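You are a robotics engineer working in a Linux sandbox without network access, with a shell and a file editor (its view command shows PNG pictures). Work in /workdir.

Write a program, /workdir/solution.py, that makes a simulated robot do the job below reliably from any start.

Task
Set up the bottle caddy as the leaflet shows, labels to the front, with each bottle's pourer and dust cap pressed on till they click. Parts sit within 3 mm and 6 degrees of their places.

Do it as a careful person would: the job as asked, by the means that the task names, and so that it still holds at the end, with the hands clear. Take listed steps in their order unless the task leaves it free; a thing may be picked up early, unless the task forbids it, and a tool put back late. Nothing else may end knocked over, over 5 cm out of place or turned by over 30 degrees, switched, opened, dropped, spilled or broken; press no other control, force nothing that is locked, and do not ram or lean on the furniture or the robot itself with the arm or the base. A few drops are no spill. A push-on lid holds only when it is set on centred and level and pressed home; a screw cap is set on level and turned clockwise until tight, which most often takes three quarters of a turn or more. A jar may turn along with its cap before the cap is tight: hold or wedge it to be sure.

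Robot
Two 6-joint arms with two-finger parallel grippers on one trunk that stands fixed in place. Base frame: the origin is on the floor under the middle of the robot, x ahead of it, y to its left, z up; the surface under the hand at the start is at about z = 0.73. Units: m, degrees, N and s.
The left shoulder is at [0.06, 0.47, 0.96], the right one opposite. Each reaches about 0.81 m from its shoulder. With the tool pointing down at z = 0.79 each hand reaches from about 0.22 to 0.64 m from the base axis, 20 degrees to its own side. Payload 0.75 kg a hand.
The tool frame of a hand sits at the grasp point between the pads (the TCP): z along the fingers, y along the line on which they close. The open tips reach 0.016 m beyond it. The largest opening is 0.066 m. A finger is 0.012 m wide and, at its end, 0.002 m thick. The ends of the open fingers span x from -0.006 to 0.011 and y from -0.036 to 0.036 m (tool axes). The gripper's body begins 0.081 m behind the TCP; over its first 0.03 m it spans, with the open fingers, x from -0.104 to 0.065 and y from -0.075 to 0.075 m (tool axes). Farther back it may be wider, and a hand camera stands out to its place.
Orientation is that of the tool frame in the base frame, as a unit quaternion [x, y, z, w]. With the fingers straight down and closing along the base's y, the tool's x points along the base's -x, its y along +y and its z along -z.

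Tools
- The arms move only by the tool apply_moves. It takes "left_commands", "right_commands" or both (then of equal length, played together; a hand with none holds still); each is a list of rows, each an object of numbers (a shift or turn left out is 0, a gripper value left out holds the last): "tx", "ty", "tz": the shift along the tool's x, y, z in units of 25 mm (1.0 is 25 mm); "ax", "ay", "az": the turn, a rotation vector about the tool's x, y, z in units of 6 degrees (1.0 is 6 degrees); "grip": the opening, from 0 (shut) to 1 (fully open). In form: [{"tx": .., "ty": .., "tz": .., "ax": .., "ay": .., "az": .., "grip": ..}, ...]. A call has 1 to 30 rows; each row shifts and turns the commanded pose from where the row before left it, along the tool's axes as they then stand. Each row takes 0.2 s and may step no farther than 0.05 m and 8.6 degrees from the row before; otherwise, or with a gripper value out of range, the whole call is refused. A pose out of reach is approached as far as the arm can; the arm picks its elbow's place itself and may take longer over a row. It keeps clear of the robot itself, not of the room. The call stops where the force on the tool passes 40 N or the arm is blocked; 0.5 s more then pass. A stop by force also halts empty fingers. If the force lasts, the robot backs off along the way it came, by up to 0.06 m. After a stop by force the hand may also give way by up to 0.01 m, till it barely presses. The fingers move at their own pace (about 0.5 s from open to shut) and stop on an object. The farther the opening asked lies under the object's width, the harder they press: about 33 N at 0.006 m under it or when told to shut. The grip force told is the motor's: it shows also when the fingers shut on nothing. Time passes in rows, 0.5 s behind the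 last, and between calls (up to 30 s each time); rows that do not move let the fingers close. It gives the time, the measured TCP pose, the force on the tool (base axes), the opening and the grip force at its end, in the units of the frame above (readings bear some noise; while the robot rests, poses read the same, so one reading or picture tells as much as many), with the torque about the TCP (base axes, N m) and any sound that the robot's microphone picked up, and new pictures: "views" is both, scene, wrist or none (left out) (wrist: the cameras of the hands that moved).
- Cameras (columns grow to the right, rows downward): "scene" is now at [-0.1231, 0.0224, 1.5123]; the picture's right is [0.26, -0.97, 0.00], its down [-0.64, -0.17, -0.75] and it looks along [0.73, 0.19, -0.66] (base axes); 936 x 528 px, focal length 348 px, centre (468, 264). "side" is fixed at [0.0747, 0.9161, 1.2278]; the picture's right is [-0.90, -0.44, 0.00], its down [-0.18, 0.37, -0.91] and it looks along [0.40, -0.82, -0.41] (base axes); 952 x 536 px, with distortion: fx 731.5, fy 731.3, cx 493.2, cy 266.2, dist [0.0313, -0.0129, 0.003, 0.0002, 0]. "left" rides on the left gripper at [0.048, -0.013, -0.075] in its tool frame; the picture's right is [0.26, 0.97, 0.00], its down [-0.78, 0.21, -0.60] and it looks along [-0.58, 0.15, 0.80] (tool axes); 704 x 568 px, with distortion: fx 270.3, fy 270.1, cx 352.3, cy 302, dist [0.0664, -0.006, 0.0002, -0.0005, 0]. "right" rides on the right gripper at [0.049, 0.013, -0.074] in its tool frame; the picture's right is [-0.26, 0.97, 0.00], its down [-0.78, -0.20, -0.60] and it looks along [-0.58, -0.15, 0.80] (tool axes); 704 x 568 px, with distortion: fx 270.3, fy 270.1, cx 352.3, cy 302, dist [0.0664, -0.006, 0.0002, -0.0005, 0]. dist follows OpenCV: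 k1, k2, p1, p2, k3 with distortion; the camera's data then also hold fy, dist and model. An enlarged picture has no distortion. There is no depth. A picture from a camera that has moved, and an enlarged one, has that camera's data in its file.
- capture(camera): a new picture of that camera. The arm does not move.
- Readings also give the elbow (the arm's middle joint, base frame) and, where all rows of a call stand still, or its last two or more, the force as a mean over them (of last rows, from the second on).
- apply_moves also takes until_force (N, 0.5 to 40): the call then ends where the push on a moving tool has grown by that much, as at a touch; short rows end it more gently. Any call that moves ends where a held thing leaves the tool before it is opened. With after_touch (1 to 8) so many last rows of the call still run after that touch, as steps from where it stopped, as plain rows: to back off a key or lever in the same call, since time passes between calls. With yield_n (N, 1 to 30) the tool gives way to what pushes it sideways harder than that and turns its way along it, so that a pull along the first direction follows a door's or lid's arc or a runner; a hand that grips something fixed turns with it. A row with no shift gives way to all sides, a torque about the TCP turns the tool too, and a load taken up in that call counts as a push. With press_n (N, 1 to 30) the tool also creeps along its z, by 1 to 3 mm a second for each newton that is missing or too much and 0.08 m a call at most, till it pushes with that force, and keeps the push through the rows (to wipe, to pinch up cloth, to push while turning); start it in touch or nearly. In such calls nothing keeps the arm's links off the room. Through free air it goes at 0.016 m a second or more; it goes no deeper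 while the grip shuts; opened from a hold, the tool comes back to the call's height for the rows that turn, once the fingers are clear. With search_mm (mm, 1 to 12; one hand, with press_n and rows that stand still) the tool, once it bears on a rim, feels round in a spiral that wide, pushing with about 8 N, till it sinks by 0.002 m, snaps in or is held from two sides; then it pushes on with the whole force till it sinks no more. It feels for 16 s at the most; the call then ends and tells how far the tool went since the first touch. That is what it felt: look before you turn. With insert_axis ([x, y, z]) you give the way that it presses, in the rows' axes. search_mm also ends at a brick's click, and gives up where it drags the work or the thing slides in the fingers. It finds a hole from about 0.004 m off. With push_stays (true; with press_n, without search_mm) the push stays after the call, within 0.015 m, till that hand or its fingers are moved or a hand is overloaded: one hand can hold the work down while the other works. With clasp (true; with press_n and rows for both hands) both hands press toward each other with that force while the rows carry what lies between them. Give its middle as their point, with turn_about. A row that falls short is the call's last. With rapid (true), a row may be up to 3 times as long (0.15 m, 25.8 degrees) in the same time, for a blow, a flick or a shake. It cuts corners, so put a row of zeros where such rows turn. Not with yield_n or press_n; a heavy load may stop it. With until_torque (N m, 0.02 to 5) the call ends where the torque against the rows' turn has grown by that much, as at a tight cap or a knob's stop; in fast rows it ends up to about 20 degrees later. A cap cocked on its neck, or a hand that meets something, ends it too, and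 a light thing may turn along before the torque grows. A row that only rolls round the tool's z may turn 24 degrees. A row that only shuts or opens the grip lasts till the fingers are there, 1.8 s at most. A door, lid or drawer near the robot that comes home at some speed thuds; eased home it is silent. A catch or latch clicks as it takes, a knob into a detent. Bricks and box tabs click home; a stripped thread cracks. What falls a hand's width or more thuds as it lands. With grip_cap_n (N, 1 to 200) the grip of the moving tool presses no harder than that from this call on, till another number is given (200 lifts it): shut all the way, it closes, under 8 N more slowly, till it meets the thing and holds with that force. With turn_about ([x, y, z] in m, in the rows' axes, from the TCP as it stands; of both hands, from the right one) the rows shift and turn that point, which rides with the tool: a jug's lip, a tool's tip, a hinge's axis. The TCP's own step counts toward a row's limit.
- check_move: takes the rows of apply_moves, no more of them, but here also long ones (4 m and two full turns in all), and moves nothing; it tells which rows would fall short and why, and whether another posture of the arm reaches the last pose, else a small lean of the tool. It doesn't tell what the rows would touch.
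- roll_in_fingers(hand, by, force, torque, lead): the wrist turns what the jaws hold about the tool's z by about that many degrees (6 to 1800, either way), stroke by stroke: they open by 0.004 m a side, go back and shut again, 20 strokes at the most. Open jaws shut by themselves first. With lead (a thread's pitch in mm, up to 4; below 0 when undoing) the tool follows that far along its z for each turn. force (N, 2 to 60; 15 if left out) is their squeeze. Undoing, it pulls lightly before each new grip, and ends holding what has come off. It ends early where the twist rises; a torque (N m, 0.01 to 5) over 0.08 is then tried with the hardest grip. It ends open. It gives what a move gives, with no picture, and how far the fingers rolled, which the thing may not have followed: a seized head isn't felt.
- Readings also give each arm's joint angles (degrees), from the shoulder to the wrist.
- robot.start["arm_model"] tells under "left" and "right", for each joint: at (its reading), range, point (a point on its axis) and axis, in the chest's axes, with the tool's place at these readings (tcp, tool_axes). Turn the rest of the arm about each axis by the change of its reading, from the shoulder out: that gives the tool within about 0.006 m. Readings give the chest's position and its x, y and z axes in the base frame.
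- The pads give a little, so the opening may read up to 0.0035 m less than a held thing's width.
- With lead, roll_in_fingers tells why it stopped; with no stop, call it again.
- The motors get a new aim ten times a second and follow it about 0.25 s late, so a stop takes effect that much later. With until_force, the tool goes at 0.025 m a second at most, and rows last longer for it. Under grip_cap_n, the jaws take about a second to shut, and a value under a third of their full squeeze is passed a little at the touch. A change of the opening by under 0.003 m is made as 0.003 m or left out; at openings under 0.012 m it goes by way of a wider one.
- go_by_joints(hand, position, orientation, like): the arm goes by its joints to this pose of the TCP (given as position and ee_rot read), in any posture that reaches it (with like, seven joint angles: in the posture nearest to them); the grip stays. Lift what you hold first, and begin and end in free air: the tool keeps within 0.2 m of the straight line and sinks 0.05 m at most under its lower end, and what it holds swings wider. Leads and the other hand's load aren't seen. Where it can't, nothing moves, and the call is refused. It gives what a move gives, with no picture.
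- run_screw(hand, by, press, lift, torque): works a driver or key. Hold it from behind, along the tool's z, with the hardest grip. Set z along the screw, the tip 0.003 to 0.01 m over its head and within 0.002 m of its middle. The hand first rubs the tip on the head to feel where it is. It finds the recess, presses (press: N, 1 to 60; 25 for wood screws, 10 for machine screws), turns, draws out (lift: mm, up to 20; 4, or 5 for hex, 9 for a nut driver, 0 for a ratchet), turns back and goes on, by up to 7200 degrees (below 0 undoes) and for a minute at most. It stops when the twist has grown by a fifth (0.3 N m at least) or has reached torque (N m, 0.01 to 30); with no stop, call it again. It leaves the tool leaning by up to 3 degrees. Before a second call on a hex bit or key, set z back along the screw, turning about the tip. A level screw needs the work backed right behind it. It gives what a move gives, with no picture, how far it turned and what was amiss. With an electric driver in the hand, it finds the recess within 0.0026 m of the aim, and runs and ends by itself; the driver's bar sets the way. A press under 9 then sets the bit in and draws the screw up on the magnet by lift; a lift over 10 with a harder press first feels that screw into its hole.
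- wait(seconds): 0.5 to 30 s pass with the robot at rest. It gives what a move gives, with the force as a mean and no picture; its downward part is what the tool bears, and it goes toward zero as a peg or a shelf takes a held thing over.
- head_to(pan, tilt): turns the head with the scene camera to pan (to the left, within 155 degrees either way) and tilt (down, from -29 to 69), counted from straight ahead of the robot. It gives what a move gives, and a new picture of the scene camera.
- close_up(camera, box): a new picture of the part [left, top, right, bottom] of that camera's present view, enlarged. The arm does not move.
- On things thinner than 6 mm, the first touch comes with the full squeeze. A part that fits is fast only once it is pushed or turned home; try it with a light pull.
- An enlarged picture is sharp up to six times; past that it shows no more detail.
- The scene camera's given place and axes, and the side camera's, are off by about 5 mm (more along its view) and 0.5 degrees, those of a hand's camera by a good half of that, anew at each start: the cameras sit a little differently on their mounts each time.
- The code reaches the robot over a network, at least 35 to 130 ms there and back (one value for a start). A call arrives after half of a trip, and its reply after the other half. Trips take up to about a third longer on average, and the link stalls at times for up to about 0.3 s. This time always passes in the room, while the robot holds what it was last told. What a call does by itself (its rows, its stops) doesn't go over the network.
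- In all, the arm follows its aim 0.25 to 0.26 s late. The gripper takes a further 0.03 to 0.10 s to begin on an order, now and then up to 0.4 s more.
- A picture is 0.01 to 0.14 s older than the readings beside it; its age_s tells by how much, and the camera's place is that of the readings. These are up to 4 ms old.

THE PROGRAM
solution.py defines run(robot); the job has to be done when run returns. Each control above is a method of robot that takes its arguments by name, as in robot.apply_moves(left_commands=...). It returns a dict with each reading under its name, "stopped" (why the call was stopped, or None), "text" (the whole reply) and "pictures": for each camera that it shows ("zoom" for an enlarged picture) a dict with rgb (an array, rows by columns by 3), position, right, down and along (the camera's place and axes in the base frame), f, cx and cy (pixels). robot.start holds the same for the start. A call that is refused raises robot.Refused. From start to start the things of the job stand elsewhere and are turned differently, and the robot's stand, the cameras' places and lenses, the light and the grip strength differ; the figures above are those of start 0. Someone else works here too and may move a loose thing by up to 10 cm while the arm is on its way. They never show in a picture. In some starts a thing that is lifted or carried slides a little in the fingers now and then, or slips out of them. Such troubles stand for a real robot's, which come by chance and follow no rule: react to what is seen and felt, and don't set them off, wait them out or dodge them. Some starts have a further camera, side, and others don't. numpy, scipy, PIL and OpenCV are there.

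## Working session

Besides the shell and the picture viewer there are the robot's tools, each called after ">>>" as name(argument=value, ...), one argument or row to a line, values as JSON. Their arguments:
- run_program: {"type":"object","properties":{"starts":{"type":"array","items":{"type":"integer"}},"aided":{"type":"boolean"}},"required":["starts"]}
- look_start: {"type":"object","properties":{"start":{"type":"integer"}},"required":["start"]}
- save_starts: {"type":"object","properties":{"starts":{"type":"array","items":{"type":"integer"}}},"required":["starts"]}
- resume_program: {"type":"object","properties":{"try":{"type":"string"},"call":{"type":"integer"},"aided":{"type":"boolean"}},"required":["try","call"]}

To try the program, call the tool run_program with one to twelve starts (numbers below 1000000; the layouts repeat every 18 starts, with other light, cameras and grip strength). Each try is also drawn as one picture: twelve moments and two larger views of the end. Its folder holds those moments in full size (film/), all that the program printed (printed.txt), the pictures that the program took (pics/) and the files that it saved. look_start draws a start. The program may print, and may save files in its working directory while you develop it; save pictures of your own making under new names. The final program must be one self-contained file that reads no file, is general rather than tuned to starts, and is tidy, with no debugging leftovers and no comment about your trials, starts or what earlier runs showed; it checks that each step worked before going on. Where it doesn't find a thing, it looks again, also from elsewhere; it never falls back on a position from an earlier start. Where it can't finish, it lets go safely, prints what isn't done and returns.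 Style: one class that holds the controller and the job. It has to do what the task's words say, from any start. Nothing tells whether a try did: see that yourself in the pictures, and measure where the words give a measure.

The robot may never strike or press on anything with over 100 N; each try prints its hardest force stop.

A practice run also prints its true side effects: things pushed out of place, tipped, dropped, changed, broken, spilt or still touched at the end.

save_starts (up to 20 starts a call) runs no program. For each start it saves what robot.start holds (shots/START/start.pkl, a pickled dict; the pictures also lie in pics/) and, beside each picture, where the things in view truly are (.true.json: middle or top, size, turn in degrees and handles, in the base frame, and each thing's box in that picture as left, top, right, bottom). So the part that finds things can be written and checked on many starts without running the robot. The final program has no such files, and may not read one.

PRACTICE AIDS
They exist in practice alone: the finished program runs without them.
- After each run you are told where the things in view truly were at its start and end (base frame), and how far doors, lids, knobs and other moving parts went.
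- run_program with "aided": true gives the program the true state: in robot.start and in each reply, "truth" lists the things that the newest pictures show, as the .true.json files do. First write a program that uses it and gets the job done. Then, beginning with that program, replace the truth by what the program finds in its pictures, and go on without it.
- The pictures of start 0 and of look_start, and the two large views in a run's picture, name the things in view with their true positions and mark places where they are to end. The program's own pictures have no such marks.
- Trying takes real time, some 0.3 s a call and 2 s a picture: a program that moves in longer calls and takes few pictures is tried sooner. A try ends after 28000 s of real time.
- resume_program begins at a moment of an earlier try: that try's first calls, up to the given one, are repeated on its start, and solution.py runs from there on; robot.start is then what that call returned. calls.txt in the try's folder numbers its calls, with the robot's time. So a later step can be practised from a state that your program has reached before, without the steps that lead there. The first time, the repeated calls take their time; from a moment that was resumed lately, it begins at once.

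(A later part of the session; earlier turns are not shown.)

>>> run_program(
  starts=[18,19,20,21,22,41,24,25,26],
  aided=true,
)

```text
start 18: the program ran to its end; ended at 190 s after 82 calls; force stops 0; side effects: none; picture: runs/008_start18/film.png
truly, at the start (base frame, m): bottle caddy middle [0.448, 0.142, 0.748], turned 60.0 degrees; square vermouth bottle middle [0.602, 0.471, 0.794], turned -88.0 degrees; square red bitter bottle middle [0.444, 0.417, 0.794], turned -142.0 degrees; square pimento dram bottle middle [0.557, 0.353, 0.794], turned -61.0 degrees; large thimble measure middle [0.349, 0.41, 0.75], turned 94.0 degrees; small thimble measure middle [0.613, 0.151, 0.745], turned -15.0 degrees; green pourer middle [0.544, -0.088, 0.774], turned -94.0 degrees; green dust cap middle [0.644, -0.191, 0.742], turned -79.0 degrees; red pourer middle [0.604, -0.092, 0.774], turned -94.0 degrees; red dust cap middle [0.405, -0.064, 0.737], turned 116.0 degrees; yellow pourer middle [0.484, -0.084, 0.774], turned -94.0 degrees; yellow dust cap middle [0.423, -0.187, 0.742], turned -112.0 degrees; pourer holder middle [0.544, -0.088, 0.742], turned -94.0 degrees; kumquat middle [0.395, 0.62, 0.751], turned -90.0 degrees
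truly, at the end (base frame, m): bottle caddy middle [0.448, 0.142, 0.748], turned 60.0 degrees; square vermouth bottle middle [0.602, 0.471, 0.794], turned -88.0 degrees; square red bitter bottle middle [0.444, 0.417, 0.794], turned -142.0 degrees; square pimento dram bottle middle [0.557, 0.353, 0.794], turned -61.0 degrees; large thimble measure middle [0.349, 0.41, 0.75], turned 94.0 degrees; small thimble measure middle [0.613, 0.151, 0.745], turned -15.0 degrees; green pourer middle [0.544, -0.088, 0.774], turned -94.0 degrees; green dust cap middle [0.644, -0.191, 0.742], turned -79.0 degrees; red pourer middle [0.604, -0.092, 0.774], turned -94.0 degrees; red dust cap middle [0.405, -0.064, 0.737], turned 116.0 degrees; yellow pourer middle [0.484, -0.084, 0.774], turned -94.0 degrees; yellow dust cap middle [0.423, -0.187, 0.742], turned -112.0 degrees; green mailer left inner wall middle [0.255, -0.573, 0.731], turned to 0.0 degrees (shut 90.0, open 0.0); green mailer left wall top middle [0.255, -0.603, 0.731], turned to 0.0 degrees (shut 90.0, open 0.0); green mailer left outer wall middle [0.255, -0.634, 0.731], turned to -0.0 degrees (shut 90.0, open 0.0); green mailer left front ear middle [0.17, -0.639, 0.731], turned to -0.0 degrees (shut 90.0, open 0.0)
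truly, parts that move: green mailer left wall top turns from 90 (shut) to 0 (open) degrees: 0 at the start, 0 to 0 on the way, 0 at the end; green mailer left inner wall turns from 90 (shut) to 0 (open) degrees: 0 at the start, 0 to 0 on the way, 0 at the end; green mailer left outer wall turns from 90 (shut) to 0 (open) degrees: -0 at the start, -0 to -0 on the way, -0 at the end; green mailer left back ear turns from 90 (shut) to 0 (open) degrees: 0 at the start, 0 to 0 on the way, 0 at the end; green mailer left front ear turns from 90 (shut) to 0 (open) degrees: -0 at the start, -0 to -0 on the way, -0 at the end; green mailer left lid wing turns from 90 (shut) to 0 (open) degrees: 0 at the start, 0 to 0 on the way, 0 at the end

start 19: the program ran to its end; ended at 190 s after 82 calls; force stops 0; side effects: none; picture: runs/008_start19/film.png
truly, at the start (base frame, m): bottle caddy middle [0.521, 0.017, 0.748], turned -60.0 degrees; square vermouth bottle middle [0.65, 0.317, 0.794], turned -90.0 degrees; square red bitter bottle middle [0.429, 0.23, 0.794], turned -112.0 degrees; square pimento dram bottle middle [0.564, 0.28, 0.794], turned -71.0 degrees; large thimble measure middle [0.274, 0.051, 0.75], turned 93.0 degrees; small thimble measure middle [0.497, 0.359, 0.745], turned -121.0 degrees; green pourer middle [0.494, -0.194, 0.774], turned -89.0 degrees; green dust cap middle [0.63, -0.22, 0.742], turned -113.0 degrees; red pourer middle [0.554, -0.193, 0.774], turned -89.0 degrees; red dust cap middle [0.348, -0.252, 0.742], turned -117.0 degrees; yellow pourer middle [0.434, -0.195, 0.774], turned -89.0 degrees; yellow dust cap middle [0.584, -0.3, 0.742], turned -117.0 degrees; pourer holder middle [0.494, -0.194, 0.742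], turned -89.0 degrees
truly, at the end (base frame, m): bottle caddy middle [0.521, 0.017, 0.748], turned -60.0 degrees; square vermouth bottle middle [0.65, 0.317, 0.794], turned -90.0 degrees; square red bitter bottle middle [0.429, 0.23, 0.794], turned -112.0 degrees; square pimento dram bottle middle [0.564, 0.28, 0.794], turned -71.0 degrees; large thimble measure middle [0.274, 0.051, 0.75], turned 93.0 degrees; small thimble measure middle [0.497, 0.359, 0.745], turned -121.0 degrees; green pourer middle [0.494, -0.194, 0.774], turned -89.0 degrees; green dust cap middle [0.63, -0.22, 0.742], turned -113.0 degrees; red pourer middle [0.554, -0.193, 0.774], turned -89.0 degrees; red dust cap middle [0.348, -0.252, 0.742], turned -117.0 degrees; yellow pourer middle [0.434, -0.195, 0.774], turned -89.0 degrees; yellow dust cap middle [0.584, -0.3, 0.742], turned -117.0 degrees; green mailer left inner wall middle [0.255, -0.673, 0.731], turned to 0.0 degrees (shut 90.0, open 0.0); green mailer left wall top middle [0.255, -0.703, 0.731], turned to 0.0 degrees (shut 90.0, open 0.0); cherry pick middle [0.395, 0.589, 0.753], turned -90.0 degrees; green mailer left outer wall middle [0.255, -0.734, 0.731], turned to -0.0 degrees (shut 90.0, open 0.0)
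truly, parts that move: green mailer left inner wall turns from 90 (shut) to 0 (open) degrees: 0 at the start, 0 to 0 on the way, 0 at the end; green mailer left wall top turns from 90 (shut) to 0 (open) degrees: 0 at the start, 0 to 0 on the way, 0 at the end; green mailer left outer wall turns from 90 (shut) to 0 (open) degrees: -0 at the start, -0 to -0 on the way, -0 at the end; green mailer left front ear turns from 90 (shut) to 0 (open) degrees: -0 at the start, -0 to -0 on the way, -0 at the end

start 20: the program ran to its end; ended at 189 s after 82 calls; force stops 0; side effects: none; picture: runs/008_start20/film.png
truly, at the start (base frame, m): bottle caddy middle [0.549, -0.055, 0.748], turned -68.0 degrees; square vermouth bottle middle [0.587, 0.252, 0.794], turned -117.0 degrees; square red bitter bottle middle [0.486, 0.176, 0.794], turned 99.0 degrees; square pimento dram bottle middle [0.565, 0.169, 0.794], turned -118.0 degrees; large thimble measure middle [0.656, 0.255, 0.75], turned -115.0 degrees; small thimble measure middle [0.289, 0.092, 0.745], turned -111.0 degrees; green pourer middle [0.53, -0.275, 0.774], turned -93.0 degrees; green dust cap middle [0.731, -0.325, 0.742], turned -70.0 degrees; red pourer middle [0.59, -0.278, 0.774], turned -93.0 degrees; red dust cap middle [0.429, -0.362, 0.737], turned -92.0 degrees; yellow pourer middle [0.47, -0.272, 0.774], turned -93.0 degrees; yellow dust cap middle [0.498, -0.341, 0.742], turned -96.0 degrees; pourer holder middle [0.53, -0.275, 0.742], turned -93.0 degrees
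truly, at the end (base frame, m): bottle caddy middle [0.549, -0.055, 0.748], turned -68.0 degrees; square vermouth bottle middle [0.587, 0.252, 0.794], turned -117.0 degrees; square red bitter bottle middle [0.486, 0.176, 0.794], turned 99.0 degrees; square pimento dram bottle middle [0.565, 0.169, 0.794], turned -118.0 degrees; large thimble measure middle [0.656, 0.255, 0.75], turned -115.0 degrees; small thimble measure middle [0.289, 0.092, 0.745], turned -111.0 degrees; green pourer middle [0.53, -0.275, 0.774], turned -93.0 degrees; green dust cap middle [0.731, -0.325, 0.742], turned -70.0 degrees; red pourer middle [0.59, -0.278, 0.774], turned -93.0 degrees; red dust cap middle [0.429, -0.362, 0.737], turned -92.0 degrees; yellow pourer middle [0.47, -0.272, 0.774], turned -93.0 degrees; yellow dust cap middle [0.498, -0.341, 0.742], turned -96.0 degrees; green mailer left inner wall middle [0.305, -0.773, 0.731], turned to 0.0 degrees (shut 90.0, open 0.0); cherry pick middle [0.445, 0.489, 0.753], turned -90.0 degrees; green mailer left wall top middle [0.305, -0.803, 0.731], turned to 0.0 degrees (shut 90.0, open 0.0); garnish rest middle [0.445, 0.465, 0.743], turned -90.0 degrees
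truly, parts that move: green mailer left inner wall turns from 90 (shut) to 0 (open) degrees: 0 at the start, 0 to 0 on the way, 0 at the end; green mailer left wall top turns from 90 (shut) to 0 (open) degrees: 0 at the start, 0 to 0 on the way, 0 at the end; green mailer left front ear turns from 90 (shut) to 0 (open) degrees: -0 at the start, -0 to -0 on the way, -0 at the end; green mailer left outer wall turns from 90 (shut) to 0 (open) degrees: -0 at the start, -0 to -0 on the way, -0 at the end

start 21: the program ran to its end; ended at 194 s after 82 calls; force stops 0; side effects: none; picture: runs/008_start21/film.png
truly, at the start (base frame, m): bottle caddy middle [0.513, 0.041, 0.748], turned -94.0 degrees; square vermouth bottle middle [0.51, 0.39, 0.794], turned -129.0 degrees; square red bitter bottle middle [0.49, 0.291, 0.794], turned -96.0 degrees; square pimento dram bottle middle [0.58, 0.307, 0.794], turned -112.0 degrees; large thimble measure middle [0.339, 0.146, 0.75], turned 175.0 degrees; small thimble measure middle [0.391, -0.05, 0.745], turned -131.0 degrees; green pourer middle [0.483, -0.166, 0.774], turned -88.0 degrees; green dust cap middle [0.63, -0.219, 0.737], turned -169.0 degrees; red pourer middle [0.543, -0.164, 0.774], turned -88.0 degrees; red dust cap middle [0.354, -0.214, 0.742], turned -107.0 degrees; yellow pourer middle [0.423, -0.169, 0.774], turned -88.0 degrees; yellow dust cap middle [0.469, -0.251, 0.737], turned 106.0 degrees; pourer holder middle [0.483, -0.166, 0.742], turned -88.0 degrees; leaflet middle [0.739, 0.041, 0.863], turned -83.0 degrees; kumquat middle [0.395, 0.52, 0.751], turned -90.0 degrees
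truly, at the end (base frame, m): bottle caddy middle [0.513, 0.041, 0.748], turned -94.0 degrees; square vermouth bottle middle [0.51, 0.39, 0.794], turned -129.0 degrees; square red bitter bottle middle [0.49, 0.291, 0.794], turned -96.0 degrees; square pimento dram bottle middle [0.58, 0.307, 0.794], turned -112.0 degrees; large thimble measure middle [0.339, 0.146, 0.75], turned 175.0 degrees; small thimble measure middle [0.391, -0.05, 0.745], turned -131.0 degrees; green pourer middle [0.483, -0.166, 0.774], turned -88.0 degrees; green dust cap middle [0.63, -0.219, 0.737], turned -169.0 degrees; red pourer middle [0.543, -0.164, 0.774], turned -88.0 degrees; red dust cap middle [0.354, -0.214, 0.742], turned -107.0 degrees; yellow pourer middle [0.423, -0.169, 0.774], turned -88.0 degrees; yellow dust cap middle [0.469, -0.251, 0.737], turned 106.0 degrees; green mailer left inner wall middle [0.255, -0.673, 0.731], turned to 0.0 degrees (shut 90.0, open 0.0); green mailer left wall top middle [0.255, -0.703, 0.731], turned to 0.0 degrees (shut 90.0, open 0.0); cherry pick middle [0.395, 0.589, 0.753], turned -90.0 degrees; kumquat middle [0.395, 0.52, 0.751], turned -90.0 degrees
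truly, parts that move: green mailer left inner wall turns from 90 (shut) to 0 (open) degrees: 0 at the start, 0 to 0 on the way, 0 at the end; green mailer left wall top turns from 90 (shut) to 0 (open) degrees: 0 at the start, 0 to 0 on the way, 0 at the end; green mailer left outer wall turns from 90 (shut) to 0 (open) degrees: -0 at the start, -0 to -0 on the way, -0 at the end; green mailer left front ear turns from 90 (shut) to 0 (open) degrees: -0 at the start, -0 to -0 on the way, -0 at the end

start 22: the program ran to its end; ended at 190 s after 82 calls; force stops 0; side effects: none; picture: runs/008_start22/film.png
truly, at the start (base frame, m): bottle caddy middle [0.509, 0.159, 0.748], turned -92.0 degrees; square vermouth bottle middle [0.577, 0.484, 0.794], turned -124.0 degrees; square red bitter bottle middle [0.352, 0.352, 0.794], turned 143.0 degrees; square pimento dram bottle middle [0.46, 0.428, 0.794], turned -18.0 degrees; large thimble measure middle [0.61, 0.086, 0.75], turned 39.0 degrees; small thimble measure middle [0.624, 0.287, 0.745], turned -94.0 degrees; green pourer middle [0.497, -0.074, 0.774], turned -82.0 degrees; green dust cap middle [0.56, -0.158, 0.737], turned 163.0 degrees; red pourer middle [0.557, -0.065, 0.774], turned -82.0 degrees; red dust cap middle [0.505, -0.214, 0.742], turned -116.0 degrees; yellow pourer middle [0.438, -0.082, 0.774], turned -82.0 degrees; yellow dust cap middle [0.631, -0.091, 0.742], turned -114.0 degrees; pourer holder middle [0.497, -0.074, 0.742], turned -82.0 degrees
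truly, at the end (base frame, m): bottle caddy middle [0.509, 0.159, 0.748], turned -92.0 degrees; square vermouth bottle middle [0.577, 0.484, 0.794], turned -124.0 degrees; square red bitter bottle middle [0.352, 0.352, 0.794], turned 143.0 degrees; square pimento dram bottle middle [0.46, 0.428, 0.794], turned -18.0 degrees; large thimble measure middle [0.61, 0.086, 0.75], turned 39.0 degrees; small thimble measure middle [0.624, 0.287, 0.745], turned -94.0 degrees; green pourer middle [0.497, -0.074, 0.774], turned -82.0 degrees; green dust cap middle [0.56, -0.158, 0.737], turned 163.0 degrees; red pourer middle [0.557, -0.065, 0.774], turned -82.0 degrees; red dust cap middle [0.505, -0.214, 0.742], turned -116.0 degrees; yellow pourer middle [0.438, -0.082, 0.774], turned -82.0 degrees; yellow dust cap middle [0.631, -0.091, 0.742], turned -114.0 degrees; green mailer left inner wall middle [0.255, -0.573, 0.731], turned to 0.0 degrees (shut 90.0, open 0.0); green mailer left wall top middle [0.255, -0.603, 0.731], turned to 0.0 degrees (shut 90.0, open 0.0); green mailer left outer wall middle [0.255, -0.634, 0.731], turned to -0.0 degrees (shut 90.0, open 0.0); green mailer left front ear middle [0.17, -0.639, 0.731], turned to -0.0 degrees (shut 90.0, open 0.0)
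truly, parts that move: green mailer left inner wall turns from 90 (shut) to 0 (open) degrees: 0 at the start, 0 to 0 on the way, 0 at the end; green mailer left wall top turns from 90 (shut) to 0 (open) degrees: 0 at the start, 0 to 0 on the way, 0 at the end; green mailer left outer wall turns from 90 (shut) to 0 (open) degrees: -0 at the start, -0 to -0 on the way, -0 at the end; green mailer left back ear turns from 90 (shut) to 0 (open) degrees: 0 at the start, 0 to 0 on the way, 0 at the end; green mailer left front ear turns from 90 (shut) to 0 (open) degrees: -0 at the start, -0 to -0 on the way, -0 at the end; green mailer left lid wing turns from 90 (shut) to 0 (open) degrees: 0 at the start, 0 to 0 on the way, 0 at the end

start 41: the program ran to its end; ended at 190 s after 82 calls; force stops 0; side effects: none; picture: runs/008_start41/film.png
truly, at the start (base frame, m): bottle caddy middle [0.474, 0.031, 0.748], turned -87.0 degrees; square vermouth bottle middle [0.517, 0.391, 0.794], turned 115.0 degrees; square red bitter bottle middle [0.429, 0.237, 0.794], turned 104.0 degrees; square pimento dram bottle middle [0.545, 0.248, 0.794], turned -125.0 degrees; large thimble measure middle [0.429, 0.319, 0.75], turned 34.0 degrees; small thimble measure middle [0.584, 0.016, 0.745], turned 37.0 degrees; green pourer middle [0.492, -0.198, 0.774], turned -82.0 degrees; green dust cap middle [0.683, -0.255, 0.742], turned -118.0 degrees; red pourer middle [0.552, -0.189, 0.774], turned -82.0 degrees; red dust cap middle [0.384, -0.129, 0.742], turned -83.0 degrees; yellow pourer middle [0.433, -0.206, 0.774], turned -82.0 degrees; yellow dust cap middle [0.633, -0.271, 0.742], turned -98.0 degrees; pourer holder middle [0.492, -0.198,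 0.742], turned -82.0 degrees; leaflet middle [0.77, 0.041, 0.863], turned -93.0 degrees; kumquat middle [0.395, 0.52, 0.751], turned -90.0 degrees
truly, at the end (base frame, m): bottle caddy middle [0.474, 0.031, 0.748], turned -87.0 degrees; square vermouth bottle middle [0.517, 0.391, 0.794], turned 115.0 degrees; square red bitter bottle middle [0.429, 0.237, 0.794], turned 104.0 degrees; square pimento dram bottle middle [0.545, 0.248, 0.794], turned -125.0 degrees; large thimble measure middle [0.429, 0.319, 0.75], turned 34.0 degrees; small thimble measure middle [0.584, 0.016, 0.745], turned 37.0 degrees; green pourer middle [0.492, -0.198, 0.774], turned -82.0 degrees; green dust cap middle [0.683, -0.255, 0.742], turned -118.0 degrees; red pourer middle [0.552, -0.189, 0.774], turned -82.0 degrees; red dust cap middle [0.384, -0.129, 0.742], turned -83.0 degrees; yellow pourer middle [0.433, -0.206, 0.774], turned -82.0 degrees; yellow dust cap middle [0.633, -0.271, 0.742], turned -98.0 degrees; green mailer left inner wall middle [0.255, -0.673, 0.731], turned to 0.0 degrees (shut 90.0, open 0.0); green mailer left wall top middle [0.255, -0.703, 0.731], turned to 0.0 degrees (shut 90.0, open 0.0); cherry pick middle [0.395, 0.589, 0.753], turned -90.0 degrees; green mailer left outer wall middle [0.255, -0.734, 0.731], turned to -0.0 degrees (shut 90.0, open 0.0)
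truly, parts that move: green mailer left inner wall turns from 90 (shut) to 0 (open) degrees: 0 at the start, 0 to 0 on the way, 0 at the end; green mailer left wall top turns from 90 (shut) to 0 (open) degrees: 0 at the start, 0 to 0 on the way, 0 at the end; green mailer left outer wall turns from 90 (shut) to 0 (open) degrees: -0 at the start, -0 to -0 on the way, -0 at the end; green mailer left front ear turns from 90 (shut) to 0 (open) degrees: -0 at the start, -0 to -0 on the way, -0 at the end

start 24: the program ran to its end; ended at 189 s after 82 calls; force stops 0; side effects: none; picture: runs/008_start24/film.png
truly, at the start (base frame, m): bottle caddy middle [0.493, 0.029, 0.748], turned -111.0 degrees; square vermouth bottle middle [0.619, 0.393, 0.794], turned -113.0 degrees; square red bitter bottle middle [0.385, 0.252, 0.794], turned 29.0 degrees; square pimento dram bottle middle [0.595, 0.268, 0.794], turned -42.0 degrees; large thimble measure middle [0.332, 0.131, 0.75], turned 121.0 degrees; small thimble measure middle [0.394, 0.346, 0.745], turned 154.0 degrees; green pourer middle [0.482, -0.198, 0.774], turned -83.0 degrees; green dust cap middle [0.566, -0.261, 0.742], turned -104.0 degrees; red pourer middle [0.542, -0.19, 0.774], turned -83.0 degrees; red dust cap middle [0.343, -0.186, 0.742], turned -69.0 degrees; yellow pourer middle [0.423, -0.205, 0.774], turned -83.0 degrees; yellow dust cap middle [0.502, -0.286, 0.742], turned -71.0 degrees; pourer holder middle [0.482, -0.198, 0.742], turned -83.0 degrees
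truly, at the end (base frame, m): bottle caddy middle [0.493, 0.029, 0.748], turned -111.0 degrees; square vermouth bottle middle [0.619, 0.393, 0.794], turned -113.0 degrees; square red bitter bottle middle [0.385, 0.252, 0.794], turned 29.0 degrees; square pimento dram bottle middle [0.595, 0.268, 0.794], turned -42.0 degrees; large thimble measure middle [0.332, 0.131, 0.75], turned 121.0 degrees; small thimble measure middle [0.394, 0.346, 0.745], turned 154.0 degrees; green pourer middle [0.482, -0.198, 0.774], turned -83.0 degrees; green dust cap middle [0.566, -0.261, 0.742], turned -104.0 degrees; red pourer middle [0.542, -0.19, 0.774], turned -83.0 degrees; red dust cap middle [0.343, -0.186, 0.742], turned -69.0 degrees; yellow pourer middle [0.423, -0.205, 0.774], turned -83.0 degrees; yellow dust cap middle [0.502, -0.286, 0.742], turned -71.0 degrees; green mailer left inner wall middle [0.255, -0.673, 0.731], turned to 0.0 degrees (shut 90.0, open 0.0); green mailer left wall top middle [0.255, -0.703, 0.731], turned to 0.0 degrees (shut 90.0, open 0.0); cherry pick middle [0.395, 0.589, 0.753], turned -90.0 degrees; green mailer left outer wall middle [0.255, -0.734, 0.731], turned to -0.0 degrees (shut 90.0, open 0.0)
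truly, parts that move: green mailer left inner wall turns from 90 (shut) to 0 (open) degrees: 0 at the start, 0 to 0 on the way, 0 at the end; green mailer left wall top turns from 90 (shut) to 0 (open) degrees: 0 at the start, 0 to 0 on the way, 0 at the end; green mailer left outer wall turns from 90 (shut) to 0 (open) degrees: -0 at the start, -0 to -0 on the way, -0 at the end; green mailer left front ear turns from 90 (shut) to 0 (open) degrees: -0 at the start, -0 to -0 on the way, -0 at the end

start 25: the program ran to its end; ended at 194 s after 82 calls; force stops 0; side effects: none; picture: runs/008_start25/film.png
truly, at the start (base frame, m): bottle caddy middle [0.546, 0.037, 0.748], turned -113.0 degrees; square vermouth bottle middle [0.553, 0.381, 0.794], turned -76.0 degrees; square red bitter bottle middle [0.347, 0.167, 0.794], turned -65.0 degrees; square pimento dram bottle middle [0.602, 0.263, 0.794], turned -107.0 degrees; large thimble measure middle [0.368, -0.014, 0.75], turned 104.0 degrees; small thimble measure middle [0.287, -0.066, 0.745], turned -162.0 degrees; green pourer middle [0.542, -0.184, 0.774], turned -88.0 degrees; green dust cap middle [0.664, -0.177, 0.742], turned -86.0 degrees; red pourer middle [0.602, -0.181, 0.774], turned -88.0 degrees; red dust cap middle [0.558, -0.298, 0.737], turned -176.0 degrees; yellow pourer middle [0.482, -0.186, 0.774], turned -88.0 degrees; yellow dust cap middle [0.605, -0.274, 0.742], turned -78.0 degrees; pourer holder middle [0.542, -0.184, 0.742], turned -88.0 degrees
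truly, at the end (base frame, m): bottle caddy middle [0.546, 0.037, 0.748], turned -113.0 degrees; square vermouth bottle middle [0.553, 0.381, 0.794], turned -76.0 degrees; square red bitter bottle middle [0.347, 0.167, 0.794], turned -65.0 degrees; square pimento dram bottle middle [0.602, 0.263, 0.794], turned -107.0 degrees; large thimble measure middle [0.368, -0.014, 0.75], turned 104.0 degrees; small thimble measure middle [0.287, -0.066, 0.745], turned -162.0 degrees; green pourer middle [0.542, -0.184, 0.774], turned -88.0 degrees; green dust cap middle [0.664, -0.177, 0.742], turned -86.0 degrees; red pourer middle [0.602, -0.181, 0.774], turned -88.0 degrees; red dust cap middle [0.558, -0.298, 0.737], turned -176.0 degrees; yellow pourer middle [0.482, -0.186, 0.774], turned -88.0 degrees; yellow dust cap middle [0.605, -0.274, 0.742], turned -78.0 degrees; green mailer left inner wall middle [0.255, -0.673, 0.731], turned to 0.0 degrees (shut 90.0, open 0.0); green mailer left wall top middle [0.255, -0.703, 0.731], turned to 0.0 degrees (shut 90.0, open 0.0); cherry pick middle [0.395, 0.589, 0.753], turned -90.0 degrees; green mailer left outer wall middle [0.255, -0.734, 0.731], turned to -0.0 degrees (shut 90.0, open 0.0)
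truly, parts that move: green mailer left inner wall turns from 90 (shut) to 0 (open) degrees: 0 at the start, 0 to 0 on the way, 0 at the end; green mailer left wall top turns from 90 (shut) to 0 (open) degrees: 0 at the start, 0 to 0 on the way, 0 at the end; green mailer left outer wall turns from 90 (shut) to 0 (open) degrees: -0 at the start, -0 to -0 on the way, -0 at the end; green mailer left front ear turns from 90 (shut) to 0 (open) degrees: -0 at the start, -0 to -0 on the way, -0 at the end

start 26: the program ran to its end; ended at 190 s after 82 calls; force stops 0; side effects: none; picture: runs/008_start26/film.png
truly, at the start (base frame, m): bottle caddy middle [0.561, -0.031, 0.748], turned -88.0 degrees; square vermouth bottle middle [0.659, 0.247, 0.794], turned 148.0 degrees; square red bitter bottle middle [0.408, 0.071, 0.794], turned 134.0 degrees; square pimento dram bottle middle [0.562, 0.215, 0.794], turned -129.0 degrees; large thimble measure middle [0.316, 0.029, 0.75], turned 31.0 degrees; small thimble measure middle [0.316, -0.12, 0.745], turned -138.0 degrees; green pourer middle [0.527, -0.266, 0.774], turned -102.0 degrees; green dust cap middle [0.591, -0.397, 0.742], turned -65.0 degrees; red pourer middle [0.585, -0.278, 0.774], turned -102.0 degrees; red dust cap middle [0.471, -0.354, 0.742], turned -83.0 degrees; yellow pourer middle [0.468, -0.253, 0.774], turned -102.0 degrees; yellow dust cap middle [0.397, -0.339, 0.742], turned -53.0 degrees; pourer holder middle [0.527, -0.266, 0.742], turned -102.0 degrees; kumquat middle [0.395, 0.42, 0.751], turned -90.0 degrees
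truly, at the end (base frame, m): bottle caddy middle [0.561, -0.031, 0.748], turned -88.0 degrees; square vermouth bottle middle [0.659, 0.247, 0.794], turned 148.0 degrees; square red bitter bottle middle [0.408, 0.071, 0.794], turned 134.0 degrees; square pimento dram bottle middle [0.562, 0.215, 0.794], turned -129.0 degrees; large thimble measure middle [0.316, 0.029, 0.75], turned 31.0 degrees; small thimble measure middle [0.316, -0.12, 0.745], turned -138.0 degrees; green pourer middle [0.527, -0.266, 0.774], turned -102.0 degrees; green dust cap middle [0.591, -0.397, 0.742], turned -65.0 degrees; red pourer middle [0.585, -0.278, 0.774], turned -102.0 degrees; red dust cap middle [0.471, -0.354, 0.742], turned -83.0 degrees; yellow pourer middle [0.468, -0.253, 0.774], turned -102.0 degrees; yellow dust cap middle [0.397, -0.339, 0.742], turned -53.0 degrees; cherry pick middle [0.395, 0.489, 0.753], turned -90.0 degrees; green mailer left inner wall middle [0.255, -0.773, 0.731], turned to 0.0 degrees (shut 90.0, open 0.0); garnish rest middle [0.395, 0.465, 0.743], turned -90.0 degrees; kumquat middle [0.395, 0.42, 0.751], turned -90.0 degrees
truly, parts that move: green mailer left inner wall turns from 90 (shut) to 0 (open) degrees: 0 at the start, 0 to 0 on the way, 0 at the end; green mailer left wall top turns from 90 (shut) to 0 (open) degrees: 0 at the start, 0 to 0 on the way, 0 at the end; green mailer left outer wall turns from 90 (shut) to 0 (open) degrees: -0 at the start, -0 to -0 on the way, -0 at the end; green mailer left front ear turns from 90 (shut) to 0 (open) degrees: -0 at the start, -0 to -0 on the way, -0 at the end
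```

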